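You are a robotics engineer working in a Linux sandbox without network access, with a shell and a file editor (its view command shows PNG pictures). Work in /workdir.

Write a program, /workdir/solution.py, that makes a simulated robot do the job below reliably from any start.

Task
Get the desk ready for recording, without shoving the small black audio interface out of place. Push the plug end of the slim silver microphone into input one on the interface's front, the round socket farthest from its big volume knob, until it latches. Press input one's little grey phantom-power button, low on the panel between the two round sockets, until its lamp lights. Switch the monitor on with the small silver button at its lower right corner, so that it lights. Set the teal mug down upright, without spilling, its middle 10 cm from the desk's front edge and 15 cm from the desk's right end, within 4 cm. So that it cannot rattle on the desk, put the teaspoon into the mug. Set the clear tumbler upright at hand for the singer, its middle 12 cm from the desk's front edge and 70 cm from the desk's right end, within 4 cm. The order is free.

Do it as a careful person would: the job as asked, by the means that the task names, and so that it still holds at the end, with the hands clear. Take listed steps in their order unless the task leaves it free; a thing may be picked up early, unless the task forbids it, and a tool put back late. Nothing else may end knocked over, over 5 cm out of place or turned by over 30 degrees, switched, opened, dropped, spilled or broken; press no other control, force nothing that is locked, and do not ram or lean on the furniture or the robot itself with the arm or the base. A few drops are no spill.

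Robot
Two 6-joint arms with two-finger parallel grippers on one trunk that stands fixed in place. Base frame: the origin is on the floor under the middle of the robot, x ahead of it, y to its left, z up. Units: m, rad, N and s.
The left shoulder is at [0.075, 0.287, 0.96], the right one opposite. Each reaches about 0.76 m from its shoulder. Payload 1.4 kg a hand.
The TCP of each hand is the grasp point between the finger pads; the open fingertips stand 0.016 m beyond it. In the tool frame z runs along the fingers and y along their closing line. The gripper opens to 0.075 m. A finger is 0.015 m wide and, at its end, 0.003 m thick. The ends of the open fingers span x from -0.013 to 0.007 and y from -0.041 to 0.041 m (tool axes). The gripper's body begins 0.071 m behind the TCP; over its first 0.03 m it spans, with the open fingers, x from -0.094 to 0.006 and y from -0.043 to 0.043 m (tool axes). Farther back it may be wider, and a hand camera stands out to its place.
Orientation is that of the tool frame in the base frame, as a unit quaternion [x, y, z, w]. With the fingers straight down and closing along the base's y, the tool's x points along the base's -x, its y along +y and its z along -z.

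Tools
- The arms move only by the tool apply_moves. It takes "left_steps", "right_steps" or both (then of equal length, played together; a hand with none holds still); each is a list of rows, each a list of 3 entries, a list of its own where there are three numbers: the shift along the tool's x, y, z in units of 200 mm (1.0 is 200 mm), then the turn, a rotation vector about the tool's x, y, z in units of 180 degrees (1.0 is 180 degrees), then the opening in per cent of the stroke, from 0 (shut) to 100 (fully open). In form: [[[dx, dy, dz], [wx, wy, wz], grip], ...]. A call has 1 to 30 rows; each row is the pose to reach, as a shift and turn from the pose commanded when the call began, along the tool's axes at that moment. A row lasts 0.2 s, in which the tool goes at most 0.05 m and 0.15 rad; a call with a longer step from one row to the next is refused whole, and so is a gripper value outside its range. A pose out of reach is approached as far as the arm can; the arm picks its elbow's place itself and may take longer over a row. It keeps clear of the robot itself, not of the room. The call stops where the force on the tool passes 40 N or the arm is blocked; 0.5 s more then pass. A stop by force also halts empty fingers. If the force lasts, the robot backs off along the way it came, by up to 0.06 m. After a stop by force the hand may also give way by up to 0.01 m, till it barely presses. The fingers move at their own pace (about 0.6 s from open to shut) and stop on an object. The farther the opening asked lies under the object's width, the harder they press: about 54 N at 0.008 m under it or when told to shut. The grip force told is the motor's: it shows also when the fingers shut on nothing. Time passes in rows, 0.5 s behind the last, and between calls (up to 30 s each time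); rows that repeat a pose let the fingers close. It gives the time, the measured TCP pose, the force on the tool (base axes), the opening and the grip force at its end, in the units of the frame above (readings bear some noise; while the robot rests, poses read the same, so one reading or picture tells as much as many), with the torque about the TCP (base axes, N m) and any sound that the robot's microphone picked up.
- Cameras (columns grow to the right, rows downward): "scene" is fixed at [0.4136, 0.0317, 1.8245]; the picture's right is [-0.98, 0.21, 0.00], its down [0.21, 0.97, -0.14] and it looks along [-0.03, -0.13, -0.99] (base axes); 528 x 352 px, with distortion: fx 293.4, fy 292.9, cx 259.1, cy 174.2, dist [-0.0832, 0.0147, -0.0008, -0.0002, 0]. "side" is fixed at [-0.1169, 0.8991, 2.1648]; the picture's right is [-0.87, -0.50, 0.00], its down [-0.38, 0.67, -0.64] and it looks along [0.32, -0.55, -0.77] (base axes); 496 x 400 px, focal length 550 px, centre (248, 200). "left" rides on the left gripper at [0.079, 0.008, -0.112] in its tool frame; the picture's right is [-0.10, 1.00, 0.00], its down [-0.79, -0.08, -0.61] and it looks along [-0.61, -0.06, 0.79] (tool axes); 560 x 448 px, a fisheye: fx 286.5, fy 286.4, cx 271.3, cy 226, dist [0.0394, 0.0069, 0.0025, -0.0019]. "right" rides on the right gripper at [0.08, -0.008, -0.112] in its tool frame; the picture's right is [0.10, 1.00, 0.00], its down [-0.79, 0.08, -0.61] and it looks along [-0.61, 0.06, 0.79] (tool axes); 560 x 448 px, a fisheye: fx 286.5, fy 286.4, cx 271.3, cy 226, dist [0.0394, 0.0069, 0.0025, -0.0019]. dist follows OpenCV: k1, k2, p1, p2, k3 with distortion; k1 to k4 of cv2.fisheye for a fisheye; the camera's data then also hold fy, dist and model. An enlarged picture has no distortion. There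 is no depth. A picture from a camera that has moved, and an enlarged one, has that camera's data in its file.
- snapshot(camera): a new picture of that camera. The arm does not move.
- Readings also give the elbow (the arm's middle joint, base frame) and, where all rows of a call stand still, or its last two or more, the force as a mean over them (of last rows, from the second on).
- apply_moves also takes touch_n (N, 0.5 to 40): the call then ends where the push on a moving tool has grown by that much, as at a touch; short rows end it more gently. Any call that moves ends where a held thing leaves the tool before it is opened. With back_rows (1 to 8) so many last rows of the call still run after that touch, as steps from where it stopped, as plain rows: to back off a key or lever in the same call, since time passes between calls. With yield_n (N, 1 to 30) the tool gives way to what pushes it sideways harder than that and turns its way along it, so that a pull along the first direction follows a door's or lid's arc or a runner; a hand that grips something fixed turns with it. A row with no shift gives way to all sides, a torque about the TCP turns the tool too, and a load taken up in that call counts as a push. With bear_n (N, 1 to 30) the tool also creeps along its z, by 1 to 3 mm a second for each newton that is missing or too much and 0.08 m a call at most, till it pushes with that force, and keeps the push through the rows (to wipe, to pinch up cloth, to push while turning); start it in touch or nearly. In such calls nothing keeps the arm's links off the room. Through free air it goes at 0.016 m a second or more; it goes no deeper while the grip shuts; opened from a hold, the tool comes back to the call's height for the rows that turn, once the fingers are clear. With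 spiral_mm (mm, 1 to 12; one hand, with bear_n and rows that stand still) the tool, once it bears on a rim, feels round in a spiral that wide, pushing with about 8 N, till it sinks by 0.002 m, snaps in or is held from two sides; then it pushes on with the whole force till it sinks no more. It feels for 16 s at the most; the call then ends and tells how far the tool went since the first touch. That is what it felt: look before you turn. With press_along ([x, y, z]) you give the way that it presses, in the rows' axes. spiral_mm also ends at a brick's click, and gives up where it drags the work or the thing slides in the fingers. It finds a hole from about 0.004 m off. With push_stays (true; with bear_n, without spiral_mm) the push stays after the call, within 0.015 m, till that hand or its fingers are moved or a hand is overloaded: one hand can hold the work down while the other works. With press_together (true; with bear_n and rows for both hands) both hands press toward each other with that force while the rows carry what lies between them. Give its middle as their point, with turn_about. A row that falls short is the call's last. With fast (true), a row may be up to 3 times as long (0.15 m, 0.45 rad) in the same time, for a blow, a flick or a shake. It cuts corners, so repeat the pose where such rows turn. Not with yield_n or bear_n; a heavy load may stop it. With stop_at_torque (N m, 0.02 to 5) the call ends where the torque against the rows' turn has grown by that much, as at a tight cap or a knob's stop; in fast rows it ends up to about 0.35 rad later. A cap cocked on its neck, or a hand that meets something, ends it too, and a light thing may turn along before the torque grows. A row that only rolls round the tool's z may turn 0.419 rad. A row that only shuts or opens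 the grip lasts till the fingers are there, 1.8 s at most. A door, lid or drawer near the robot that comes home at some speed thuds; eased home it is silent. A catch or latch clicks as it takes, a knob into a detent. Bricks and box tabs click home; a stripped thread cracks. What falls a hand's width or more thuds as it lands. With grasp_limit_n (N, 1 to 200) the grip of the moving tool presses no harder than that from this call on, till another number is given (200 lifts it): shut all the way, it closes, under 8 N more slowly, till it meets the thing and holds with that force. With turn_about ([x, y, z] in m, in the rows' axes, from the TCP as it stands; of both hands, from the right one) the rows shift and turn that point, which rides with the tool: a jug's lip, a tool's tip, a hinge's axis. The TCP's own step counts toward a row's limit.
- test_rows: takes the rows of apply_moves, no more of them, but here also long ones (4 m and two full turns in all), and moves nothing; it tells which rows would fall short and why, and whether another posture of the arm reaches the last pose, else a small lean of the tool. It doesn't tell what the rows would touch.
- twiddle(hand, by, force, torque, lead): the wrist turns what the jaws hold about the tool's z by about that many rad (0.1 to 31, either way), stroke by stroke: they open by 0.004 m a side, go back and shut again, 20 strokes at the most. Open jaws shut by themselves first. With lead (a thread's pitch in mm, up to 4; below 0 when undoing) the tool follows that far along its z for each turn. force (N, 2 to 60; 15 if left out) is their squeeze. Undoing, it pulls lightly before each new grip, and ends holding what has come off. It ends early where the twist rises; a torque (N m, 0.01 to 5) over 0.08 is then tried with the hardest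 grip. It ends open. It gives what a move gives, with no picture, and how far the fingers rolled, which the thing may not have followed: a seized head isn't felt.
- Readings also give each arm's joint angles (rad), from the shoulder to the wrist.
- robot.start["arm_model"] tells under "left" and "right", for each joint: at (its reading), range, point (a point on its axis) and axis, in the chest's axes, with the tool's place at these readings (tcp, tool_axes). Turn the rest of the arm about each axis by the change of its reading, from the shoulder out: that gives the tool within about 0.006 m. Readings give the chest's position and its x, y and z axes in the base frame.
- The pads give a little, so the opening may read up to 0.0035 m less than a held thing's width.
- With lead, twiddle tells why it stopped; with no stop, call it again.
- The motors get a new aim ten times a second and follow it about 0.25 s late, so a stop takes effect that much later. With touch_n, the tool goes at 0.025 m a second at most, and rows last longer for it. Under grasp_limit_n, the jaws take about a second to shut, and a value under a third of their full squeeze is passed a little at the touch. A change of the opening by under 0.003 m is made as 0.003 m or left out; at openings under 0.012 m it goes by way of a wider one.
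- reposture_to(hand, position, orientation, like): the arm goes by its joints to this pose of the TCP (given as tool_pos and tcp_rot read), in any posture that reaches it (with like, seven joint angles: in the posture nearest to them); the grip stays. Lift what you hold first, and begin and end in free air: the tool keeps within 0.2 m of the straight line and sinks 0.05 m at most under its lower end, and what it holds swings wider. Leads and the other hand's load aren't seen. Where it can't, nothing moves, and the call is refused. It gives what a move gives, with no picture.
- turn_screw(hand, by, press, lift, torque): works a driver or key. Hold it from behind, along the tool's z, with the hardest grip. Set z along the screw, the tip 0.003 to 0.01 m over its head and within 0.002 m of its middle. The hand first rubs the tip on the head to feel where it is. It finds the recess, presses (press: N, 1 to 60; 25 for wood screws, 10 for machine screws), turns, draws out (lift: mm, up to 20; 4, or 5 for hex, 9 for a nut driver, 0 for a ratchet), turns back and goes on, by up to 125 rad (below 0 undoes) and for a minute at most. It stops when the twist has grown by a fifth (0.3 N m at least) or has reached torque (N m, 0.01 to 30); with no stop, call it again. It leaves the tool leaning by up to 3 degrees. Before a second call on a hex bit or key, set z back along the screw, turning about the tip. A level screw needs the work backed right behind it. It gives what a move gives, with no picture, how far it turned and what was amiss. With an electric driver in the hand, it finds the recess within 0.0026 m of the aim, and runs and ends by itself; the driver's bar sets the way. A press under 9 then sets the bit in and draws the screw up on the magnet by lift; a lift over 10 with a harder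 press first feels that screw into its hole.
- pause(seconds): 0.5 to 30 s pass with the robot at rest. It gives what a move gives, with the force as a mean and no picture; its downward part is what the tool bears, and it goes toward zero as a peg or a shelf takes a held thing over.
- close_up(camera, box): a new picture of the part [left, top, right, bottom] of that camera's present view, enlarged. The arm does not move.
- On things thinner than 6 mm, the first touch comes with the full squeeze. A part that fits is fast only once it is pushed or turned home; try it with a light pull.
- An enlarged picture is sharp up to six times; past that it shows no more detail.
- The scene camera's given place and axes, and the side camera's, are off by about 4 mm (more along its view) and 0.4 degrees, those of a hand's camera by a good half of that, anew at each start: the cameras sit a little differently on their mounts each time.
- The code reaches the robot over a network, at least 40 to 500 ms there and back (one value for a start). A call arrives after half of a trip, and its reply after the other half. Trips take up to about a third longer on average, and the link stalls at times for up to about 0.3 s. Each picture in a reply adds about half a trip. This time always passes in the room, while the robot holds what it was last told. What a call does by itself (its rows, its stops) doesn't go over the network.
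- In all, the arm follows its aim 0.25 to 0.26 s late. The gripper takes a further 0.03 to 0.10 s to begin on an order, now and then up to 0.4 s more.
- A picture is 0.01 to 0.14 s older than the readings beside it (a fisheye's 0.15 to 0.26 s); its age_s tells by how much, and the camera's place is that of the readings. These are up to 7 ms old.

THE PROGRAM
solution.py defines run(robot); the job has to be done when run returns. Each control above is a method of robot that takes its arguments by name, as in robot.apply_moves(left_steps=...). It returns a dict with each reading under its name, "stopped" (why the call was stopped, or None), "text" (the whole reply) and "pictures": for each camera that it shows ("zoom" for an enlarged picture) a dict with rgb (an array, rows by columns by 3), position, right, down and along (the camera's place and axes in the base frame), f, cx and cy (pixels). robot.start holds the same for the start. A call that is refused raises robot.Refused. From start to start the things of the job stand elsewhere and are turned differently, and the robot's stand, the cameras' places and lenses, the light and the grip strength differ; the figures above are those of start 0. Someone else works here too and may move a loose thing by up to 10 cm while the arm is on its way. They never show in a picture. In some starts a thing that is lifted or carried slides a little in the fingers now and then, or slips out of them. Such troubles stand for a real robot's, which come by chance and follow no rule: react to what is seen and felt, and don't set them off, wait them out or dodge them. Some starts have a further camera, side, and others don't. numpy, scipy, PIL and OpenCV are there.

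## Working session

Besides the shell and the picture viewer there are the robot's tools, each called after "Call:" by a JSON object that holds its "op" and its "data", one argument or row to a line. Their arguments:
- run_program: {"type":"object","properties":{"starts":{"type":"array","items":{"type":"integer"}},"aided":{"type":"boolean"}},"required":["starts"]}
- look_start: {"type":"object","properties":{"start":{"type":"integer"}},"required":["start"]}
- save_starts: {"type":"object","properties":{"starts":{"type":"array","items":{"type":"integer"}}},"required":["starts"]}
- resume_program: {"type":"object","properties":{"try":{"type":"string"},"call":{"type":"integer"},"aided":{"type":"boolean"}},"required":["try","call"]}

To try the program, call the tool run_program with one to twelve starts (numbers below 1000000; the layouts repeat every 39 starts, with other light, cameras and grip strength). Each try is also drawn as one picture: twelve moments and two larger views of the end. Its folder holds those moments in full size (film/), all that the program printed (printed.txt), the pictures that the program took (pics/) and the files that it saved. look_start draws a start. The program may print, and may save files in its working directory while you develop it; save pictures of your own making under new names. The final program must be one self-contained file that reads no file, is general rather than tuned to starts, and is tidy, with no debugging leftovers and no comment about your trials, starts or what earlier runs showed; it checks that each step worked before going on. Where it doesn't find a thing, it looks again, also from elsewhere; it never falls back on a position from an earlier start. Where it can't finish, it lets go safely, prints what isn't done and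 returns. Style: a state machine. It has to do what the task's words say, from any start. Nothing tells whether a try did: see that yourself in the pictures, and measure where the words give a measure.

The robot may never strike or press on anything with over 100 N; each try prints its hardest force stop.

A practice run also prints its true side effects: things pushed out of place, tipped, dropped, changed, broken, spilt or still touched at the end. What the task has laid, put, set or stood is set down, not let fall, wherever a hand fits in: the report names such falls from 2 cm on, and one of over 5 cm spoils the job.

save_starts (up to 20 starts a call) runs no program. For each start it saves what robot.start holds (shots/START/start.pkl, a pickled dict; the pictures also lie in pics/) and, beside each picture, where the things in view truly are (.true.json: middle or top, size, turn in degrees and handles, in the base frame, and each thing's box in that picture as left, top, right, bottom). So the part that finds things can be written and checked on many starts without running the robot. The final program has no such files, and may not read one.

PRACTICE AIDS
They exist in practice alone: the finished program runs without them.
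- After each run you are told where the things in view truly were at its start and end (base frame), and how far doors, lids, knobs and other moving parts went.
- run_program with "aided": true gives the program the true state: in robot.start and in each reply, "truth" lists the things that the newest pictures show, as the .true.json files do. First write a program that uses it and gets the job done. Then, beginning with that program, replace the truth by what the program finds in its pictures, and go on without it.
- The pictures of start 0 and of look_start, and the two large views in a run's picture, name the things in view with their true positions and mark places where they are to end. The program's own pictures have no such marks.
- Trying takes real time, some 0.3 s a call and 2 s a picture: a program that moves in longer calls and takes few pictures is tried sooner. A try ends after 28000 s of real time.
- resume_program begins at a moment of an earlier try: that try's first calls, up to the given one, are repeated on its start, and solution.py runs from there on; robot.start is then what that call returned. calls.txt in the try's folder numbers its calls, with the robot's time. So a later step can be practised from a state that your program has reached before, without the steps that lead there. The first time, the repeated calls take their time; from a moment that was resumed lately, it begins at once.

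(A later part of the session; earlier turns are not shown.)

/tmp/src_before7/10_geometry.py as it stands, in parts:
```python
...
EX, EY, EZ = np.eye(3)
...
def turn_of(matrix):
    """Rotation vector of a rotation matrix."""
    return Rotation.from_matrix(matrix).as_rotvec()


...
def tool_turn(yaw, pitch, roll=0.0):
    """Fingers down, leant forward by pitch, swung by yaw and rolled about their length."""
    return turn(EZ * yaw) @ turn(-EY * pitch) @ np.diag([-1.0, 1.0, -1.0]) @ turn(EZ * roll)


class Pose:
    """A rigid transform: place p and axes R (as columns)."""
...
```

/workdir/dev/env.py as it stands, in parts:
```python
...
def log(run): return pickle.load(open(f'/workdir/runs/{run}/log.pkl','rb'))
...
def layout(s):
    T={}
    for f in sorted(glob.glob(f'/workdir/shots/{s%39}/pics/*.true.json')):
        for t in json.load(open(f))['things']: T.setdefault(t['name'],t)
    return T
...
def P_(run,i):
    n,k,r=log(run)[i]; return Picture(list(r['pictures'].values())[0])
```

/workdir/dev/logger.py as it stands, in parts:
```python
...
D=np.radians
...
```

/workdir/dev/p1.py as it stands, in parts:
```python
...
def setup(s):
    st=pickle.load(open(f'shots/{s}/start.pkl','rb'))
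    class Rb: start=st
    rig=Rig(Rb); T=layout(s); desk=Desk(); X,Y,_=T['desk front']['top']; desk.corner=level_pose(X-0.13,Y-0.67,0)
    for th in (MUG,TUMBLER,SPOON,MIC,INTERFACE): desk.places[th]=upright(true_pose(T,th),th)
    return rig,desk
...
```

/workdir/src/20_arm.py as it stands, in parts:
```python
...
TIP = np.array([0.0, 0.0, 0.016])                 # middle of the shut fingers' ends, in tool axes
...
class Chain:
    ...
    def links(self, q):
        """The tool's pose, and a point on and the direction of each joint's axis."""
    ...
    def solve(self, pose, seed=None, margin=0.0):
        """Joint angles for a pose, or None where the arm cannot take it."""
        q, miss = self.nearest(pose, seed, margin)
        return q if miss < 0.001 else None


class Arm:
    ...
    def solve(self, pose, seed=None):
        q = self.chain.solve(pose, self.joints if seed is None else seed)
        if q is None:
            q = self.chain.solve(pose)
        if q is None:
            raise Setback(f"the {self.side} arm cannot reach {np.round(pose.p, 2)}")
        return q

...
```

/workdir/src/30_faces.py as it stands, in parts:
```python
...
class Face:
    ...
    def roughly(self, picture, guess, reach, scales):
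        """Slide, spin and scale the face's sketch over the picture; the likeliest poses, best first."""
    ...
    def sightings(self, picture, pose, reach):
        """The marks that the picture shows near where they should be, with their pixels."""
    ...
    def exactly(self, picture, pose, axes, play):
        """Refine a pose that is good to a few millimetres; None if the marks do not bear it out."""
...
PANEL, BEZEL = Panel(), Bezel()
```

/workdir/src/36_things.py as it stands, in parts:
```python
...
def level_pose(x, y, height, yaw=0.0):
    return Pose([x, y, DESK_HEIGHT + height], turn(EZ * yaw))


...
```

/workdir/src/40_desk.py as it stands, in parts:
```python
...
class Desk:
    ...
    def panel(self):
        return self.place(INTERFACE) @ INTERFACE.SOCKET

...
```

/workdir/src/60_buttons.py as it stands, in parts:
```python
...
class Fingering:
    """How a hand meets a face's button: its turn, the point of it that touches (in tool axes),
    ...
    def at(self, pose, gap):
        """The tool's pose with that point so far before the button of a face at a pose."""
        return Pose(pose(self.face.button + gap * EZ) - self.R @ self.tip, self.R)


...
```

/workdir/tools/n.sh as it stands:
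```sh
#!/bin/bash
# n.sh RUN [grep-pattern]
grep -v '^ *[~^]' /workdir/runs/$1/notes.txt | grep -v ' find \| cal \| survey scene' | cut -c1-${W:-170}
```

Call:
{"op": "run_program", "data": {
  "starts": [1,9,10,11],
  "aided": true
}}

```text
start 1: the program ran to its end; ended at 650 s after 407 calls; force stops 0; side effects: none; picture: runs/035_start1/film.png
truly, at the start (base frame, m): audio interface middle [0.559, -0.111, 0.761], turned -79.0 degrees; mug middle [0.496, -0.325, 0.775], turned 83.0 degrees; desk front top [0.385, 0.2, 0.728], turned -90.0 degrees; teaspoon middle [0.347, -0.085, 0.735], turned -48.0 degrees; tumbler middle [0.448, 0.308, 0.774], turned -109.0 degrees; condenser microphone middle [0.332, 0.15, 0.738], turned -90.0 degrees; monitor mix knob middle [0.491, -0.119, 0.779], turned to 135.0 degrees (shut 0.0, open 270.0); input two gain knob middle [0.487, -0.101, 0.78], turned to 0.0 degrees (shut 0.0, open 270.0); main volume knob middle [0.502, -0.189, 0.776], turned to 45.0 degrees (shut 0.0, open 270.0); headphone volume knob middle [0.51, -0.217, 0.783], turned to 0.0 degrees (shut 0.0, open 270.0); input one gain knob middle [0.478, -0.058, 0.779], turned to 0.0 degrees (shut 0.0, open 270.0); headphone plug middle [0.515, -0.217, 0.755], turned -79.0 degrees; memory card middle [0.546, 0.132, 0.729], turned -78.0 degrees; enter key middle [0.584, 0.19, 0.736], slid to -0.0 (shut 0.0, open 0.002); keypad point key middle [0.584, 0.208, 0.736], slid to -0.0 (shut 0.0, open 0.002); keypad zero key middle [0.583, 0.234, 0.736], slid to -0.0 (shut 0.0, open 0.002)
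truly, at the end (base frame, m): audio interface middle [0.551, -0.109, 0.751], turned -81.0 degrees; mug middle [0.351, -0.307, 0.775], turned 84.0 degrees; desk front top [0.385, 0.2, 0.728], turned -90.0 degrees; teaspoon middle [0.365, -0.329, 0.796], turned 172.0 degrees; tumbler middle [0.377, 0.233, 0.774], turned -111.0 degrees; wireless mouse middle [0.39, 0.62, 0.752], turned -90.0 degrees
truly, parts that move: monitor mix knob turns from 0 (shut) to 270 (open) degrees: 135 at the start, 135 to 135 on the way, 135 at the end; input two gain knob turns from 0 (shut) to 270 (open) degrees: 0 at the start, 0 to 0 on the way, 0 at the end; main volume knob turns from 0 (shut) to 270 (open) degrees: 45 at the start, 45 to 45 on the way, 45 at the end; headphone volume knob turns from 0 (shut) to 270 (open) degrees: 0 at the start, 0 to 0 on the way, 0 at the end; input one gain knob turns from 0 (shut) to 270 (open) degrees: 0 at the start, 0 to 0 on the way, 0 at the end; enter key slides from 0 (shut) to 2 (open) mm: -0 at the start, -0 to -0 on the way, -0 at the end; keypad point key slides from 0 (shut) to 2 (open) mm: -0 at the start, -0 to -0 on the way, -0 at the end; keypad zero key slides from 0 (shut) to 2 (open) mm: -0 at the start, -0 to -0 on the way, -0 at the end
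plug_in: the left arm stopped early: out of reach
switch_monitor_on: the monitor's button is not in sight
switch_monitor_on: the monitor's button is not in sight
switch_monitor_on: the monitor's button is not in sight
switch_monitor_on: the monitor's button is not in sight
switch_monitor_on: the monitor's button is not in sight
switch_monitor_on: the monitor's button is not in sight
switch_monitor_on: the monitor's button is not in sight
switch_monitor_on: the monitor's button is not in sight
Not done: the monitor is not switched on.

start 9: the program ran to its end; ended at 823 s after 462 calls; force stops 0; side effects: none; picture: runs/035_start9/film.png
truly, at the start (base frame, m): audio interface middle [0.505, -0.057, 0.761], turned -84.0 degrees; mug middle [0.456, -0.236, 0.775], turned -31.0 degrees; desk front top [0.335, 0.25, 0.728], turned -90.0 degrees; teaspoon middle [0.271, -0.189, 0.735], turned -33.0 degrees; tumbler middle [0.386, 0.33, 0.774], turned -63.0 degrees; headphone volume knob middle [0.447, -0.158, 0.783], turned to 0.0 degrees (shut 0.0, open 270.0); main volume knob middle [0.442, -0.129, 0.776], turned to 45.0 degrees (shut 0.0, open 270.0); monitor mix knob middle [0.437, -0.059, 0.78], turned to 135.0 degrees (shut 0.0, open 270.0); input two gain knob middle [0.434, -0.04, 0.781], turned to 0.0 degrees (shut 0.0, open 270.0); headphone plug middle [0.452, -0.158, 0.755], turned -84.0 degrees; condenser microphone middle [0.282, 0.2, 0.738], turned -90.0 degrees; input one gain knob middle [0.43, 0.003, 0.78], turned to 0.0 degrees (shut 0.0, open 270.0); memory card middle [0.496, 0.182, 0.729], turned -78.0 degrees; right speaker power switch middle [0.67, -0.133, 1.109], turned to -11.0 degrees (shut -11.0, open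 11.0); enter key middle [0.534, 0.24, 0.736], slid to -0.0 (shut 0.0, open 0.002); keypad point key middle [0.534, 0.258, 0.736], slid to -0.0 (shut 0.0, open 0.002)
truly, at the end (base frame, m): audio interface middle [0.499, -0.064, 0.753], turned -82.0 degrees; input one phantom power button middle [0.424, -0.007, 0.744], slid to -0.0 (shut 0.0, open 0.002); mug middle [0.307, -0.275, 0.775], turned -59.0 degrees; desk front top [0.335, 0.25, 0.728], turned -90.0 degrees; teaspoon middle [0.307, -0.266, 0.793], turned 178.0 degrees; tumbler middle [0.323, 0.284, 0.774], turned -63.0 degrees; wireless mouse middle [0.34, 0.67, 0.752], turned -90.0 degrees; mouse pad middle [0.34, 0.67, 0.729], turned -90.0 degrees; right mouse button middle [0.369, 0.654, 0.762], slid to -0.0 (shut 0.0, open 0.001); scroll wheel middle [0.37, 0.67, 0.76], turned to 0.0 degrees (shut 0.0, open 360.0); left mouse button middle [0.369, 0.686, 0.762], slid to -0.0 (shut 0.0, open 0.001)
truly, parts that move: headphone volume knob turns from 0 (shut) to 270 (open) degrees: 0 at the start, 0 to 0 on the way, 0 at the end; main volume knob turns from 0 (shut) to 270 (open) degrees: 45 at the start, 45 to 45 on the way, 45 at the end; monitor mix knob turns from 0 (shut) to 270 (open) degrees: 135 at the start, 135 to 135 on the way, 135 at the end; input two gain knob turns from 0 (shut) to 270 (open) degrees: 0 at the start, 0 to 0 on the way, 0 at the end; input one gain knob turns from 0 (shut) to 270 (open) degrees: 0 at the start, 0 to 0 on the way, 0 at the end; right speaker power switch turns from -11 (shut) to 11 (open) degrees: -11 at the start, -11 to -11 on the way, -11 at the end; enter key slides from 0 (shut) to 2 (open) mm: -0 at the start, -0 to -0 on the way, -0 at the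 end; keypad point key slides from 0 (shut) to 2 (open) mm: -0 at the start, -0 to -0 on the way, -0 at the end
plug_in: the interface's panel is not in sight
plug_in: the interface's panel is not in sight
plug_in: the left arm stopped early: out of reach
recover: the left arm stopped early: out of reach
look_past_hand: the left arm stopped early: out of reach
fetch_microphone: the hands cannot get at the microphone
fetch_microphone: the hands cannot get at the microphone
fetch_microphone: the hands cannot get at the microphone
fetch_microphone: the hands cannot get at the microphone
fetch_microphone: the hands cannot get at the microphone
switch_monitor_on: the monitor's button is not in sight
switch_monitor_on: the monitor's button is not in sight
switch_monitor_on: the monitor's button is not in sight
switch_monitor_on: the monitor's button is not in sight
switch_monitor_on: the monitor's button is not in sight
switch_monitor_on: the monitor's button is not in sight
switch_monitor_on: the monitor's button is not in sight
switch_monitor_on: the monitor's button is not in sight
Not done: the microphone is not plugged in; the monitor is not switched on.

start 10: the program ran to its end; ended at 614 s after 387 calls; force stops 0; side effects: none; picture: runs/035_start10/film.png
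truly, at the start (base frame, m): audio interface middle [0.505, -0.007, 0.761], turned -84.0 degrees; mug middle [0.33, -0.277, 0.775], turned -146.0 degrees; desk front top [0.335, 0.3, 0.728], turned -90.0 degrees; teaspoon middle [0.315, 0.003, 0.735], turned 36.0 degrees; tumbler middle [0.423, 0.198, 0.774], turned 171.0 degrees; condenser microphone middle [0.282, 0.25, 0.738], turned -90.0 degrees; input one gain knob middle [0.43, 0.053, 0.78], turned to 0.0 degrees (shut 0.0, open 270.0); input two gain knob middle [0.434, 0.01, 0.781], turned to 0.0 degrees (shut 0.0, open 270.0); monitor mix knob middle [0.437, -0.009, 0.78], turned to 135.0 degrees (shut 0.0, open 270.0); memory card middle [0.496, 0.232, 0.729], turned -78.0 degrees; main volume knob middle [0.442, -0.079, 0.776], turned to 45.0 degrees (shut 0.0, open 270.0); headphone volume knob middle [0.447, -0.108, 0.783], turned to 0.0 degrees (shut 0.0, open 270.0); enter key middle [0.534, 0.29, 0.736], slid to -0.0 (shut 0.0, open 0.002); keypad point key middle [0.534, 0.308, 0.736], slid to -0.0 (shut 0.0, open 0.002); headphone plug middle [0.452, -0.108, 0.755], turned -84.0 degrees; keypad equals key middle [0.553, 0.291, 0.738], slid to -0.0 (shut 0.0, open 0.002)
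truly, at the end (base frame, m): audio interface middle [0.505, -0.007, 0.761], turned -84.0 degrees; mug middle [0.286, -0.224, 0.775], turned -144.0 degrees; desk front top [0.335, 0.3, 0.728], turned -90.0 degrees; teaspoon middle [0.305, -0.206, 0.792], turned -112.0 degrees; tumbler middle [0.313, 0.323, 0.774], turned 168.0 degrees; wireless mouse middle [0.34, 0.72, 0.752], turned -90.0 degrees; mouse pad middle [0.34, 0.72, 0.729], turned -90.0 degrees; right mouse button middle [0.369, 0.704, 0.762], slid to -0.0 (shut 0.0, open 0.001); scroll wheel middle [0.37, 0.72, 0.76], turned to 0.0 degrees (shut 0.0, open 360.0); left mouse button middle [0.369, 0.736, 0.762], slid to -0.0 (shut 0.0, open 0.001)
truly, parts that move: input one gain knob turns from 0 (shut) to 270 (open) degrees: 0 at the start, 0 to 0 on the way, 0 at the end; input two gain knob turns from 0 (shut) to 270 (open) degrees: 0 at the start, 0 to 0 on the way, 0 at the end; monitor mix knob turns from 0 (shut) to 270 (open) degrees: 135 at the start, 135 to 135 on the way, 135 at the end; main volume knob turns from 0 (shut) to 270 (open) degrees: 45 at the start, 45 to 45 on the way, 45 at the end; headphone volume knob turns from 0 (shut) to 270 (open) degrees: 0 at the start, 0 to 0 on the way, 0 at the end; enter key slides from 0 (shut) to 2 (open) mm: -0 at the start, -0 to -0 on the way, -0 at the end; keypad point key slides from 0 (shut) to 2 (open) mm: -0 at the start, -0 to -0 on the way, -0 at the end; keypad equals key slides from 0 (shut) to 2 (open) mm: -0 at the start, -0 to -0 on the way, -0 at the end
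fetch_microphone: the hands cannot get at the microphone
fetch_microphone: the hands cannot get at the microphone
fetch_microphone: the hands cannot get at the microphone
switch_phantom_on: the hand cannot get at the phantom-power button
switch_phantom_on: the hand cannot get at the phantom-power button
switch_phantom_on: the hand cannot get at the phantom-power button
switch_phantom_on: the hand cannot get at the phantom-power button
switch_phantom_on: the hand cannot get at the phantom-power button
fetch_microphone: the hands cannot get at the microphone
fetch_microphone: the hands cannot get at the microphone
fetch_microphone: the hands cannot get at the microphone
fetch_microphone: the hands cannot get at the microphone
fetch_microphone: the hands cannot get at the microphone
fetch_microphone: the hands cannot get at the microphone
fetch_microphone: the hands cannot get at the microphone
fetch_microphone: the hands cannot get at the microphone
switch_monitor_on: the monitor's button is not in sight
switch_monitor_on: the monitor's button is not in sight
switch_monitor_on: the monitor's button is not in sight
switch_monitor_on: the monitor's button is not in sight
switch_monitor_on: the monitor's button is not in sight
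switch_monitor_on: the monitor's button is not in sight
switch_monitor_on: the monitor's button is not in sight
switch_monitor_on: the monitor's button is not in sight
Not done: phantom power is not switched on; the microphone is not plugged in; the monitor is not switched on.

start 11: the program ran to its end; ended at 266 s after 181 calls; force stops 61, the hardest at 40 N; side effects: none; picture: runs/035_start11/film.png
truly, at the start (base frame, m): audio interface middle [0.655, -0.057, 0.761], turned -84.0 degrees; mug middle [0.424, -0.318, 0.775], turned 165.0 degrees; desk front top [0.485, 0.25, 0.728], turned -90.0 degrees; teaspoon middle [0.413, -0.222, 0.735], turned 11.0 degrees; tumbler middle [0.526, 0.374, 0.774], turned 73.0 degrees; condenser microphone middle [0.432, 0.2, 0.738], turned -90.0 degrees; headphone volume knob middle [0.597, -0.158, 0.783], turned to 0.0 degrees (shut 0.0, open 270.0); main volume knob middle [0.592, -0.129, 0.776], turned to 45.0 degrees (shut 0.0, open 270.0); monitor mix knob middle [0.587, -0.059, 0.78], turned to 135.0 degrees (shut 0.0, open 270.0); input two gain knob middle [0.584, -0.04, 0.781], turned to 0.0 degrees (shut 0.0, open 270.0); headphone plug middle [0.602, -0.158, 0.755], turned -84.0 degrees; input one gain knob middle [0.58, 0.003, 0.78], turned to 0.0 degrees (shut 0.0, open 270.0)
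truly, at the end (base frame, m): audio interface middle [0.655, -0.057, 0.761], turned -84.0 degrees; mug middle [0.449, -0.273, 0.775], turned 161.0 degrees; desk front top [0.485, 0.25, 0.728], turned -90.0 degrees; teaspoon middle [0.478, -0.279, 0.794], turned 157.0 degrees; tumbler middle [0.526, 0.374, 0.774], turned 73.0 degrees; monitor mix knob middle [0.587, -0.059, 0.78], turned to 135.0 degrees (shut 0.0, open 270.0); main volume knob middle [0.592, -0.129, 0.776], turned to 45.0 degrees (shut 0.0, open 270.0); input two gain knob middle [0.584, -0.04, 0.781], turned to 0.0 degrees (shut 0.0, open 270.0); input two release tab middle [0.584, -0.018, 0.788], turned to -0.0 degrees (shut 0.0, open 30.0); headphone volume knob middle [0.597, -0.158, 0.783], turned to 0.0 degrees (shut 0.0, open 270.0); headphone plug middle [0.602, -0.158, 0.755], turned -84.0 degrees; input one gain knob middle [0.58, 0.003, 0.78], turned to 0.0 degrees (shut 0.0, open 270.0); condenser microphone middle [0.432, 0.2, 0.738], turned -90.0 degrees; memory card middle [0.646, 0.182, 0.729], turned -78.0 degrees; usb stick middle [0.729, 0.178, 0.732], turned -105.0 degrees; headphone cord middle [0.873, -0.108, 0.731]
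truly, parts that move: headphone volume knob turns from 0 (shut) to 270 (open) degrees: 0 at the start, 0 to 0 on the way, 0 at the end; main volume knob turns from 0 (shut) to 270 (open) degrees: 45 at the start, 45 to 45 on the way, 45 at the end; monitor mix knob turns from 0 (shut) to 270 (open) degrees: 135 at the start, 135 to 135 on the way, 135 at the end; input two gain knob turns from 0 (shut) to 270 (open) degrees: 0 at the start, 0 to 0 on the way, 0 at the end; input one gain knob turns from 0 (shut) to 270 (open) degrees: 0 at the start, 0 to 0 on the way, 0 at the end; right speaker power switch turns from -11 (shut) to 11 (open) degrees: -11 at the start, -11 to -11 on the way, -11 at the end; metronome weight slides from 0 (shut) to 70 (open) mm: 35 at the start, 35 to 35 on the way, 35 at the end; metronome pendulum turns from 0 (shut) to 32 (open) degrees: 0 at the start, 0 to 0 on the way, 0 at the end
 one
look: the right arm stopped early: stopped in row 2 (right hand): the force on the tool passed its limit at 40 N (the readings are from after the stop); the commanded pose is now the measured one
look: the right arm stopped early: stopped in row 3 (right hand): the force on the tool passed its limit at 40 N (the readings are from after the stop); the commanded pose is now the measured one
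look: the right arm stopped early: stopped in row 2 (right hand): the force on the tool passed its limit at 40 N (the readings are from after the stop); the commanded pose is now the measured one
look: the right arm stopped early: stopped in row 3 (right hand): the force on the tool passed its limit at 40 N (the readings are from after the stop); the commanded pose is now the measured one
look: the right arm stopped early: stopped in row 4 (right hand): the force on the tool passed its limit at 40 N (the readings are from after the stop); the commanded pose is now the measured one
look: the right arm stopped early: stopped in row 2 (right hand): the force on the tool passed its limit at 40 N (the readings are from after the stop); the commanded pose is now the measured one
look: the right arm stopped early: stopped in row 3 (right hand): the force on the tool passed its limit at 40 N (the readings are from after the stop); the commanded pose is now the measured one
look: the right arm stopped early: stopped in row 3 (right hand): the force on the tool passed its limit at 40 N (the readings are from after the stop); the commanded pose is now the measured one
look: the right arm stopped early: stopped in row 3 (right hand): the force on the tool passed its limit at 40 N (the readings are from after the stop); the commanded pose is now the measured one
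look: the right arm stopped early: stopped in row 4 (right hand): the force on the tool passed its limit at 40 N (the readings are from after the stop); the commanded pose is now the measured one
look: the right arm stopped early: stopped in row 4 (right hand): the force on the tool passed its limit at 40 N (the readings are from after the stop); the commanded pose is now the measured one
look: the right arm stopped early: stopped in row 4 (right hand): the force on the tool passed its limit at 40 N (the readings are from after the stop); the commanded pose is now the measured one
Not done: phantom power is not switched on; the microphone is not plugged in; the tumbler is not in its place; the monitor is not switched on.
```

```bash
cd /workdir; W=200 tools/n.sh 035_start11 | sed -n '/switch_phantom/,$p' | head -14; cat > tools/c.py <<'E'
import sys,pickle,numpy as np,re
# c.py run first last side
L=pickle.load(open(f'/workdir/runs/{sys.argv[1]}/log.pkl','rb')); side=sys.argv[4]
for i in range(int(sys.argv[2]),int(sys.argv[3])+1):
    n,k,r=L[i]
    if n in('close_up','snapshot'): continue
    if 'refused' in r: print(i,n,r['refused'][:200]); continue
    extra=' '.join(l for l in r['text'].split('\n') if not re.match(r'(time|left_|right_|chest|truth)',l))[:int(sys.argv[5]) if len(sys.argv)>5 else 0]
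    print(i,r['by'][2:5],len(k.get(side+'_steps',[])),r[side+'_tool_pos'],r[side+'_wrist_force'],r[side+'_moment'],[r[side+'_joint angles'][j] for j in (0,1,3,4,5,6)],extra)
E
python3 tools/c.py 035_start11 110 124 right
```

```text
#119 t185 == switch_phantom_on
#121 t196   !  stopped in row 2 (right hand): the force on the tool passed its limit at 40 N (the readings are from after the stop); the commanded pose is now the measured one ['glide', 'travel', 'ste
#121 t196 SETBACK the right arm stopped early: stopped in row 2 (right hand): the force on the tool passed its limit at 40 N (the readings are from after the stop); the commanded pose is now the measu
#121 t196 == recover
#121 t196 == look
#122 t197   !  stopped in row 2 (right hand): the force on the tool passed its limit at 40 N (the readings are from after the stop); the commanded pose is now the measured one ['glide', 'travel', 'par
#123 t198   !  stopped in row 2 (right hand): the force on the tool passed its limit at 40 N (the readings are from after the stop); the commanded pose is now the measured one ['glide', 'travel', 'par
#123 t198 SETBACK the right arm stopped early: stopped in row 2 (right hand): the force on the tool passed its limit at 40 N (the readings are from after the stop); the commanded pose is now the measu
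#123 t198 == recover
#123 t198 == look
#124 t199   !  stopped in row 2 (right hand): the force on the tool passed its limit at 40 N (the readings are from after the stop); the commanded pose is now the measured one ['glide', 'travel', 'par
#125 t200   !  stopped in row 2 (right hand): the force on the tool passed its limit at 40 N (the readings are from after the stop); the commanded pose is now the measured one ['glide', 'travel', 'par
#125 t200 SETBACK the right arm stopped early: stopped in row 2 (right hand): the force on the tool passed its limit at 40 N (the readings are from after the stop); the commanded pose is now the measu
#125 t200 == recover
110 ['glide', 'travel', 'look_down_on'] 2 [0.4581, -0.2734, 0.9232] [-5.7, -0.7, -3.2] [0.01, -0.08, -0.02] [0.068, 0.421, 1.527, 0.925, 1.578, 0.01] 
111 ['glide', 'travel', 'look_down_on'] 2 [0.4581, -0.2733, 0.9232] [-5.4, -0.9, -1.2] [-0.05, -0.01, -0.06] [0.068, 0.421, 1.527, 0.925, 1.576, 0.01] 
113 ['glide', 'travel', 'park'] 22 [0.001, -0.6228, 0.9976] [0.9, -2.6, 1.2] [-0.04, 0.04, 0.0] [-1.789, 0.393, 1.285, 1.468, 1.574, 0.298] 
114 ['glide', 'travel', 'park'] 2 [0.001, -0.6227, 0.9977] [0.0, -3.8, 0.7] [0.0, 0.01, 0.02] [-1.789, 0.391, 1.285, 1.47, 1.574, 0.298] 
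115 ['park', 'clear_away', 'look'] 0 [0.0008, -0.6224, 0.9973] [-0.2, -4.0, 1.6] [0.02, 0.0, 0.01] [-1.789, 0.391, 1.286, 1.468, 1.574, 0.298] 
120 ['glide', 'travel', 'steady_interface'] 30 [0.6359, -0.059, 0.9078] [-2.2, -1.0, -0.1] [0.03, 0.02, -0.02] [0.311, 1.159, 0.454, 0.867, 1.121, -0.508] 
121 ['glide', 'travel', 'steady_interface'] 2 [0.6082, -0.0408, 0.8604] [11.1, 4.0, -1.7] [-0.04, 0.07, -0.03] [0.353, 1.201, 0.515, 0.887, 1.112, -0.524] 
122 ['glide', 'travel', 'park'] 2 [0.5949, -0.0461, 0.8602] [3.0, 1.7, -1.5] [-0.02, 0.06, -0.02] [0.351, 1.201, 0.496, 0.969, 1.11, -0.522] 
123 ['glide', 'travel', 'park'] 2 [0.5791, -0.0515, 0.846] [-2.7, -1.0, -1.8] [-0.02, 0.04, 0.02] [0.353, 1.213, 0.506, 1.028, 1.11, -0.522] 
124 ['glide', 'travel', 'park'] 2 [0.5605, -0.059, 0.8581] [-4.6, -1.4, -1.5] [0.0, 0.06, -0.03] [0.351, 1.182, 0.508, 1.126, 1.108, -0.515] 
```

View /workdir/runs/035_start11/film/11_266s.png

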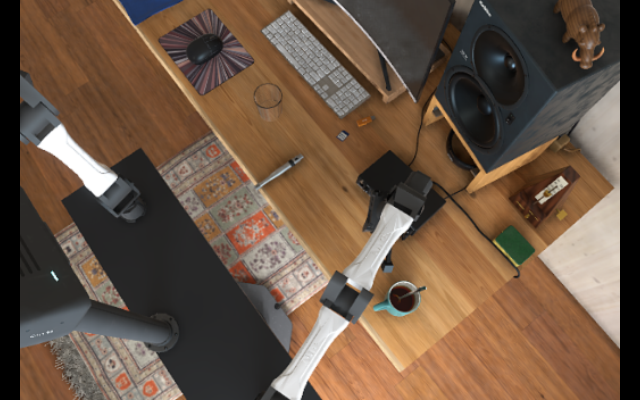

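```bash
cd /workdir; cat > dev/b1.py <<'E'
exec(open('dev/p1.py').read().split("if __name__")[0])
import os
rig,desk=setup(11); ch=rig.right.chain; print(ch.low,ch.high)
def amp(ch,q):
    tool,pts,ax=ch.links(q); J=np.vstack([np.cross(ax,tool.p-pts).T,ax.T]); return np.linalg.norm(np.linalg.inv(J.T)[:3],axis=0)
for e in (0.2,0.3,0.4,0.45,0.5,0.6,0.7,0.8,1.0,1.5): print(e,amp(ch,np.array([0.3,1.16,e,0.87,1.12,-0.5])).round(1))
res=[]
for run in sorted(os.listdir('runs')):
    if not os.path.exists(f'runs/{run}/log.pkl'): continue
    m={}
    for i,e in enumerate(log(run)):
        if len(e)<3 or e[0]!='apply_moves' or 'refused' in e[2]: continue
        for s in('left','right'):
            if s+'_steps' in e[1]:
                el=e[2][s+'_joint angles'][3]
                if el<m.get(s,(0.85,))[0]: m[s]=(el,i,bool(e[2].get('stopped')),e[2][s+'_wrist_force'])
    if m: print(run,m)
for s in (0,11,19):
    rig,desk=setup(s); L,R=rig.left,rig.right; b=Pose(desk.corner([0.467,0.555,0.14]),np.c_[-EY,EZ,-EX])
    for pitch in (65,75,85,95,105):
        q=L.chain.solve(Fingering(BEZEL,tool_turn(0,D(pitch)),TIP,0).at(b,0)); print(s,pitch,q,end=' ')
    spot=desk.panel()([0.03,0.0215,-0.048]); print()
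    for yaw in (62,45):
      for pitch in (30,45,60):
        Rr=tool_turn(D(yaw),D(pitch)); q=R.chain.solve(Pose(spot-Rr@TIP,Rr)); print(yaw,pitch,None if q is None else q[2].round(2),end=' | ')
    print()
E
python3 dev/b1.py
```

```text
[-2.5831 -1.5359  0.0349 -1.5359  0.0349 -2.0595] [3.0194 2.0595 3.0543 1.5359 3.1067 2.0595]
0.2 [  1.8  94.7 193.9  99.2   1.4   1.2]
0.3 [  1.8  63.2 129.4  66.2   1.3   1.4]
0.4 [ 1.8 23.8 48.6 25.   1.2  1.5]
0.45 [ 1.8 18.2 37.  19.1  1.1  1.6]
0.5 [ 1.8 14.7 29.9 15.5  1.   1.6]
0.6 [ 1.8 10.8 21.7 11.3  0.9  1.8]
0.7 [ 1.8  8.5 17.   9.   0.7  1.9]
0.8 [ 1.9  7.1 14.1  7.6  0.6  2. ]
1.0 [ 2.   5.5 10.5  5.9  0.2  2.2]
1.5 [2.5 4.  6.6 4.4 0.9 2.6]
010_start0 {'right': (0.653, 7, False, [-8.4, -4.6, -1.5])}
012_start3 {'right': (0.696, 8, False, [1.6, 0.6, 0.7])}
014_start0 {'right': (0.674, 5, False, [-8.1, -4.0, -2.2])}
016_start0 {'right': (0.75, 24, False, [-13.8, -6.8, -3.1])}
017_start0 {'right': (0.71, 24, False, [-13.8, -7.7, -2.0])}
029_start2 {'right': (0.29, 44, False, [1.4, 1.0, -0.7])}
033_start2 {'right': (0.26, 22, False, [-2.0, -0.5, 1.8])}
035_start11 {'right': (0.454, 120, False, [-2.2, -1.0, -0.1])}
0 65 [ 0.3112  0.9673  1.2193 -0.1602  1.8522  0.1352] 0 75 [ 0.3218  0.9599  1.4101 -0.5238  1.8815  0.0862] 0 85 [ 0.33    1.0153  1.5077 -0.86    1.8996  0.0299] 0 95 [ 0.3349  1.1201  1.5201 -1.1617  1.9046 -0.0303] 0 105 [ 0.3362  1.2616  1.4478 -1.4151  1.8953 -0.0902] 
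62 30 1.13 | 62 45 1.53 | 62 60 1.8 | 45 30 1.21 | 45 45 1.64 | 45 60 1.92 | 
11 65 None 11 75 None 11 85 [ 0.2763  1.4847  0.5188 -0.342   1.8462  0.0247] 11 95 [ 0.2798  1.5375  0.5943 -0.6518  1.8497 -0.0251] 11 105 [ 0.2807  1.7812  0.2747 -0.7567  1.8416 -0.0744] 
62 30 None | 62 45 0.67 | 62 60 1.17 | 45 30 None | 45 45 0.95 | 45 60 1.37 | 
19 65 None 19 75 None 19 85 [ 0.2763  1.4843  0.5207 -0.3435  1.8461  0.0249] 19 95 [ 0.2798  1.5374  0.5957 -0.653   1.8496 -0.0249] 19 105 [ 0.2807  1.7796  0.279  -0.7593  1.8416 -0.0742] 
62 30 None | 62 45 0.67 | 62 60 1.17 | 45 30 None | 45 45 0.95 | 45 60 1.37 | 
```

```bash
cd /workdir; cat > dev/b1.py <<'E'
exec(open('dev/p1.py').read().split("if __name__")[0])
rig,desk=setup(11); L=rig.left; b=Pose(desk.corner([0.467,0.555,0.14]),np.c_[-EY,EZ,-EX]); print(b.p)
for roll in (0,90,-90):
  for yaw in (0,-10,-20,-30):
    o=[]
    for pitch in (70,75,80,85,90,95):
        q=L.chain.solve(Fingering(BEZEL,tool_turn(D(yaw),D(pitch),D(roll)),TIP,0).at(b,0)); o.append(None if q is None else float(q[2].round(2)))
    print(roll,yaw,o)
E
python3 dev/b1.py; W=200 tools/n.sh 035_start1 | sed -n '/switch_phantom/,$p' | head -64 | cut -c1-150; python3 tools/pics.py 4 320 035_start1:find_bezel,first 035_start9:find_bezel,first 035_start10:find_bezel,first 032_start9:find_bezel,first
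```

```text
[0.822 0.135 0.868]
0 0 [None, None, None, 0.52, 0.59, 0.59]
0 -10 [None, None, 0.49, 0.64, 0.69, 0.7]
0 -20 [None, None, 0.42, 0.6, 0.66, 0.66]
0 -30 [None, None, None, 0.29, 0.43, 0.42]
90 0 [None, None, None, None, None, None]
90 -10 [None, 0.43, 0.53, 0.54, 0.47, None]
90 -20 [0.49, 0.64, 0.7, 0.7, 0.66, 0.54]
90 -30 [0.52, 0.65, 0.71, 0.72, 0.67, 0.55]
-90 0 [0.53, 0.66, 0.72, 0.72, 0.68, 0.57]
-90 -10 [0.34, 0.56, 0.64, 0.64, 0.59, 0.43]
-90 -20 [None, None, None, None, None, None]
-90 -30 [None, None, None, None, None, None]
#94 t142 == switch_phantom_on
#107 t164 touch [5.6 1.5 9.6]
#110 t171 hold [-4.  6.1 0.9] <box [0.554, -0.109, 0.763] y-79.0 t90>
#118 t187   line [-3.1 -1.5 -0.7]
#119 t187 gap [ 3.4 -0.9 19.1]
#121 t191   line [ 0.772 -0.119 1.019]
#123 t195   line [-0.9 0.2 -2.7]
#125 t198   line [0.196 0.075 1.135]
#127 t202   line [ 0.4 -1.  2.1]
#129 t206   line [-0.767 0.018 0.333]
#130 t208   ! click, click  ['glide', 'aim_joints', 'lean', 'press']
#130 t208 press 0 [ 0.119 -0.471 0.042] <box [0.551, -0.109, 0.751] y-81.0 t90>
#131 t210 out [-3.7 -2.6 34.6]
#132 t210 pic  <box [0.551, -0.109, 0.751] y-81.0 t90>
#133 t213 == choose
#133 t213 == plug_in
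#137 t221 mic [ 1.6 -13.3  3.7] [ 7.8 -1.5 -2. ]
#139 t225 mic [ 0.2 -14.1  3.7] [ 7.8 -1.8 -2.2]
#143 t231 held microphone 0.829 [ 0.88 -0.527 -0.663] [-0. -1. 0.] 0.0184
#145 t236 plug [-9.4 11.6 23.5] [3. 0. 3.] 0.886 <box [0.551, -0.109, 0.751] y-81.0 t90>
#147 t238 plug [ 2.6 -1.5 19.8] [ 0. 1. -1.] 0.87 <box [0.551, -0.109, 0.751] y-81.0 t90>
#149 t242   line [-2.7 1.3 -4.3]
#151 t246   line [-0.212 0.327 0.042]
#152 t246 plug [0.7 0. 4.7] [ 0. 0. -0.] 0.878 <box [0.551, -0.109, 0.751] y-81.0 t90>
#166 t268 SETBACK the left arm stopped early: out of reach
#166 t268 == recover
#166 t268 == look_past_hand
#172 t277 == choose
#172 t277 == plug_in
#175 t285 mic [ 1.6 -13.8  4. ] [ 7.8 -1.6 -2.3]
#177 t289 mic [ -0.1 -14.3  3.6] [ 8. -1.8 -2.4]
#181 t295 held microphone 0.871 [ 0.9 -1.5 -0.7] [ 4. -1. -0.] 0.0184
#183 t299 plug [-8.2 9.9 24.3] [3. 1. 3.] 0.873 <box [0.551, -0.109, 0.751] y-81.0 t90>
#185 t301 plug [ 0.9 -2. 19.1] [ 0. 1. -0.] 0.897 <box [0.551, -0.109, 0.751] y-81.0 t90>
#187 t305   line [-3.1 -0.3 -3. ]
#189 t309   line [0.4 1.5 0.5]
#190 t309 plug [-0.7 0.4 4.2] [-0. 0. 0.] 0.878 <box [0.551, -0.109, 0.751] y-81.0 t90>
#192 t313   aim [-0.8 -0.2] [ 0.2 -1.6 -2.8]
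#194 t315 plug [ 1. -1.7 -2.8] [ 0. 1. -0.] 0.869 <box [0.551, -0.109, 0.751] y-81.0 t90>
#197 t320   aim [-1.4 -0.2] [-0.1 -2.5 -1.4]
#199 t322 plug [-1.4 -2.2 -2.4] [ 1. 1. -0.] 0.85 <box [0.551, -0.109, 0.751] y-81.0 t90>
#202 t327   aim [-0.8 -0.8] [ 0.2  -0.722 -1.156]
#204 t329 plug [-0.6 -0.6 -2.7] [ 0. 1. -0.] 0.838 <box [0.551, -0.109, 0.751] y-81.0 t90>
#207 t334   aim [-0.8 0.4] [-0.056 -0.86 -1.372]
#209 t336 plug [-0.8 -0.7 -2.7] [ 0. 1. -0.] 0.863 <box [0.551, -0.109, 0.751] y-81.0 t90>
#212 t342   aim [-0.2 -0.2] [ 1. -0.6 -1.5]
#214 t343 plug [-0.2 -0.1 -8.4] [-1. 0. 0.] 0.863 <box [0.551, -0.109, 0.751] y-81.0 t90>
#215 t345 push 4
#216 t345 plug [ -0.3 -0.1 -11.1] [-0. -0. 0.] 0.869 <box [0.551, -0.109, 0.751] y-81.0 t90>
#217 t346 push 5
#218 t346 plug [ -0.3 -0.1 -11.1] [-1. -0. 0.] 0.869 <box [0.551, -0.109, 0.751] y-81.0 t90>
#219 t348 push 6
#220 t348 plug [ -0.3 -0. -11.3] [-1. -0. 0.] 0.875 <box [0.551, -0.109, 0.751] y-81.0 t90>
#221 t349 push 7
#222 t349 plug [ -0.3 -0.1 -11.4] [-1. -0. 0.] 0.875 <box [0.551, -0.109, 0.751] y-81.0 t90>
#223 t351 push 8
#224 t351 plug [ -0.3 -0. -11.5] [-1. -0. 0.] 0.875 <box [0.551, -0.109, 0.751] y-81.0 t90>
#225 t352 push 9
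#226 t352 plug [ -0.3 -0.1 -11.6] [-1. -0. 1.] 0.869 <box [0.551, -0.109, 0.751] y-81.0 t90>
#227 t354 push 10
#228 t354 plug [ -0.3 -0. -11.6] [-1. -0. 1.] 0.875 <box [0.551, -0.109, 0.751] y-81.0 t90>
#230 t357 push 12
#231 t357 plug [ -0.3 -0. -11.8] [-1. -0. 1.] 0.869 <box [0.551, -0.109, 0.751] y-81.0 t90>
#234 t363   ! snap  ['glide', 'aim_joints', 'lean', 'relax']
4
```

View /workdir/view/a.png

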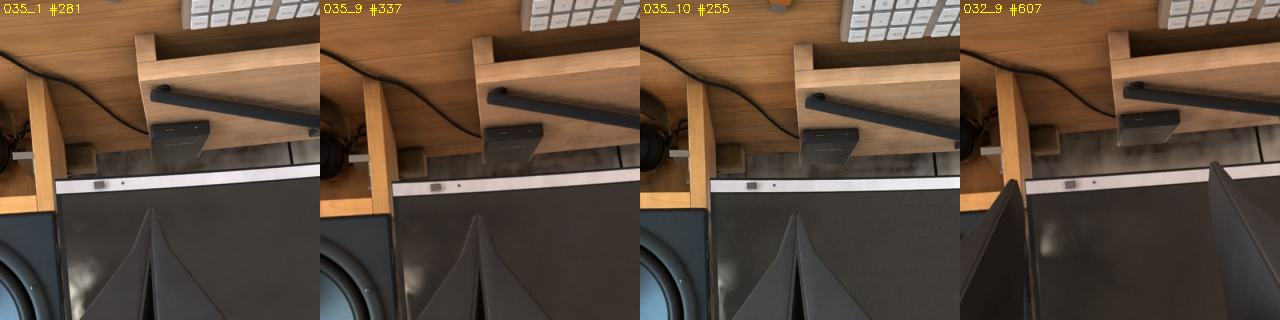

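```bash
cd /workdir; W=200 tools/n.sh 035_start1 | sed -n '/#234/,$p' | head -4 | cut -c1-250; python3 tools/c.py 035_start1 153 156 left 300; python3 tools/c.py 035_start1 213 236 left | cut -c1-150; cat > dev/b1.py <<'E'
exec(open('dev/env.py').read())
for run,i in (('035_start1',281),('035_start9',337),('035_start10',255)):
    p=P_(run,i); T=layout(int(run[9:])); X,Y,_=T['desk front']['top']; wall=level_pose(X-.13,Y-.67,0)@Pose([0.45,0.6,0.15],np.c_[-EY,EZ,-EX])
    for rough in list(BEZEL.roughly(p,wall,130,np.exp(np.linspace(-.3,.3,11))))[:2]:
        print(run,(rough.p-wall.p)*1e3,np.degrees(turn_of(rough.R@wall.R.T)).round(),list(BEZEL.sightings(p,rough,4.0)),[ (lambda q: q and ((q.p-wall.p)*1e3,np.degrees(turn_of(q.R@wall.R.T)).round()))(BEZEL.exactly(p,rough,wall.R,pl)) for pl in (0.08,0.15,0.3)])
E
python3 dev/b1.py
```

```text
#234 t363   ! snap  ['glide', 'aim_joints', 'lean', 'relax']
#236 t365 plug [ 0.  -0.3 -12.6] [-1. -0. 0.] 0.909 <box [0.551, -0.109, 0.751] y-81.0 t90>
#236 t365 seated -0.0126
#238 t367 pic  <mic [0.405, -0.042, 0.751] y-81.0 t90> <box [0.551, -0.109, 0.751] y-81.0 t90>
153 ['glide', 'run_up', 'enter'] 3 [0.4143, -0.0535, 0.7698] [1.1, -0.8, -2.1] [-0.01, 0.03, -0.01] [0.843, 0.768, 1.73, 0.108, 1.955, 0.93] left joints allow a turn about the tool's z of: [0.0, -1.047]
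154 ['run_up', 'enter', 'plug_microphone'] 8 [0.4145, -0.053, 0.7694] [-0.1, -0.7, -2.0] [-0.05, -0.01, 0.02] [0.841, 0.768, 1.73, 0.105, 1.95, 0.929] left hand out of reach, approached as far as the arm can: row 3 (row 3: the arm would meet the other arm; short by 0.004 m and 0.017 rad) left joints allow a turn about the tool's z of: [0.0, -1.047]
155 ['glide', 'step_to', 'draw_back'] 8 [0.3902, -0.0532, 0.7662] [0.8, 0.9, -1.3] [0.0, 0.01, -0.09] [0.885, 0.735, 1.799, 0.094, 1.972, 0.969] left joints allow a turn about the tool's z of: [3.142, -1.047]
156 ['glide', 'follow', 'plug_microphone'] 16 [0.3565, 0.1356, 0.7736] [2.4, -3.1, -2.6] [0.03, 0.0, 0.06] [0.6, 0.34, 2.47, -0.227, 1.885, 0.482] left joints allow a turn about the tool's z of: [2.618, -1.571]
213 ['glide', 'aim_joints', 'lean'] 5 [0.4237, -0.0461, 0.7673] [-3.4, 0.6, -0.8] [0.1, 0.08, -0.03] [0.799, 0.752, 1.796, -0.005, 1.895, 0.916] 
215 ['glide', 'aim_joints', 'lean'] 4 [0.4266, -0.0457, 0.7676] [-3.0, 0.5, 0.2] [0.03, 0.16, 0.0] [0.796, 0.756, 1.794, -0.012, 1.897, 0.915] 
217 ['glide', 'aim_joints', 'lean'] 0 [0.4267, -0.0457, 0.7676] [-3.2, 0.7, -0.6] [-0.01, 0.15, -0.03] [0.796, 0.756, 1.792, -0.012, 1.897, 0.915] 
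219 ['glide', 'aim_joints', 'lean'] 0 [0.4268, -0.0457, 0.7676] [-3.8, 0.2, 0.0] [0.04, 0.15, -0.04] [0.796, 0.756, 1.792, -0.012, 1.897, 0.915] 
221 ['glide', 'aim_joints', 'lean'] 0 [0.4269, -0.0457, 0.7676] [-3.8, 0.7, -1.0] [0.02, 0.14, -0.06] [0.796, 0.756, 1.792, -0.012, 1.897, 0.915] 
223 ['glide', 'aim_joints', 'lean'] 0 [0.427, -0.0457, 0.7676] [-2.4, 0.5, -0.3] [0.02, 0.14, -0.02] [0.796, 0.756, 1.792, -0.012, 1.897, 0.915] 
225 ['glide', 'aim_joints', 'lean'] 0 [0.4271, -0.0457, 0.7676] [-2.3, 1.4, -0.5] [0.03, 0.13, -0.02] [0.796, 0.756, 1.792, -0.012, 1.897, 0.915] 
227 ['glide', 'aim_joints', 'lean'] 0 [0.4271, -0.0456, 0.7674] [-3.2, 0.3, -1.0] [0.02, 0.12, -0.02] [0.796, 0.756, 1.792, -0.012, 1.897, 0.915] 
229 ['glide', 'aim_joints', 'lean'] 0 [0.4272, -0.0455, 0.7674] [-3.7, -0.5, -1.7] [0.03, 0.15, -0.05] [0.796, 0.756, 1.792, -0.012, 1.897, 0.915] 
230 ['glide', 'aim_joints', 'lean'] 12 [0.4272, -0.0455, 0.7674] [-2.0, 0.4, -0.9] [0.04, 0.11, 0.01] [0.796, 0.756, 1.792, -0.012, 1.897, 0.915] 
232 ['glide', 'aim_joints', 'lean'] 3 [0.4275, -0.0456, 0.7673] [-2.8, 0.1, -0.5] [0.0, 0.14, -0.07] [0.794, 0.757, 1.792, -0.014, 1.894, 0.916] 
233 ['glide', 'aim_joints', 'lean'] 0 [0.4277, -0.0457, 0.7673] [-2.6, -0.1, -0.1] [0.12, 0.08, -0.04] [0.794, 0.757, 1.792, -0.014, 1.894, 0.916] 
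234 ['glide', 'aim_joints', 'lean'] 8 [0.4255, -0.0491, 0.7665] [1.4, -0.8, -0.2] [0.1, -0.06, -0.08] [0.796, 0.759, 1.792, -0.021, 1.88, 0.908] 
235 ['grip', 'plug_microphone', 'plug_in'] 2 [0.4226, -0.0501, 0.7654] [1.7, -0.9, -0.1] [0.0, -0.12, -0.05] [0.798, 0.759, 1.792, -0.017, 1.862, 0.90
035_start1 [  0.     -58.111   11.2397] [3. 0. 0.] ['button', 'lamp', 'upper corner', 'lower corner'] [(array([ 12.7087, -61.3173,   8.7301]), array([ 1.,  2., -6.])), (array([ 16.2093, -61.724 ,   8.1009]), array([ -0.,   1., -13.])), (array([ 16.4204, -61.7369,   8.0649]), array([ -1.,   1., -14.]))]
035_start1 [ 21.6366 -63.8022   7.1772] [3. 0. 0.] ['button', 'lamp', 'upper corner', 'lower corner'] [(array([ 12.7122, -61.318 ,   8.7297]), array([ 1.,  2., -6.])), (array([ 16.2086, -61.7236,   8.101 ]), array([ -0.,   1., -13.])), (array([ 16.4209, -61.7372,   8.0645]), array([ -1.,   1., -14.]))]
035_start9 [  0.     -50.4032  19.753 ] [3. 0. 0.] ['button', 'lamp', 'upper corner', 'lower corner'] [(array([ 10.3072, -52.5124,  17.8447]), array([ 1.,  2., -6.])), (array([ 11.9296, -52.4503,  17.5947]), array([ -0.,   1., -13.])), (array([ 11.8731, -52.409 ,  17.6076]), array([ -0.,   1., -14.]))]
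035_start9 [ 21.3707 -54.9544  16.0517] [3. 0. 0.] ['button', 'lamp', 'upper corner', 'lower corner'] [(array([ 10.3063, -52.5118,  17.8448]), array([ 1.,  2., -6.])), (array([ 11.9367, -52.451 ,  17.5936]), array([ -0.,   1., -13.])), (array([ 11.8753, -52.4093,  17.6073]), array([ -0.,   1., -14.]))]
035_start10 [ 22.4529 -54.3821  10.3241] [6. 0. 0.] ['button', 'lamp', 'upper corner', 'lower corner'] [(array([ 17.9119, -53.1697,  11.0691]), array([ 3.,  1., -7.])), (array([ 19.3836, -53.2557,  10.8289]), array([  3.,   0., -11.])), (array([ 19.5468, -53.2625,  10.8052]), array([  2.,  -0., -12.]))]
035_start10 [  0.     -49.6034  14.325 ] [6. 0. 0.] ['button', 'lamp', 'upper corner', 'lower corner'] [(array([ 17.9073, -53.1688,  11.0706]), array([ 3.,  1., -7.])), (array([ 19.3912, -53.2569,  10.8277]), array([  3.,   0., -11.])), (array([ 19.5487, -53.263 ,  10.8052]), array([  2.,  -0., -12.]))]
```

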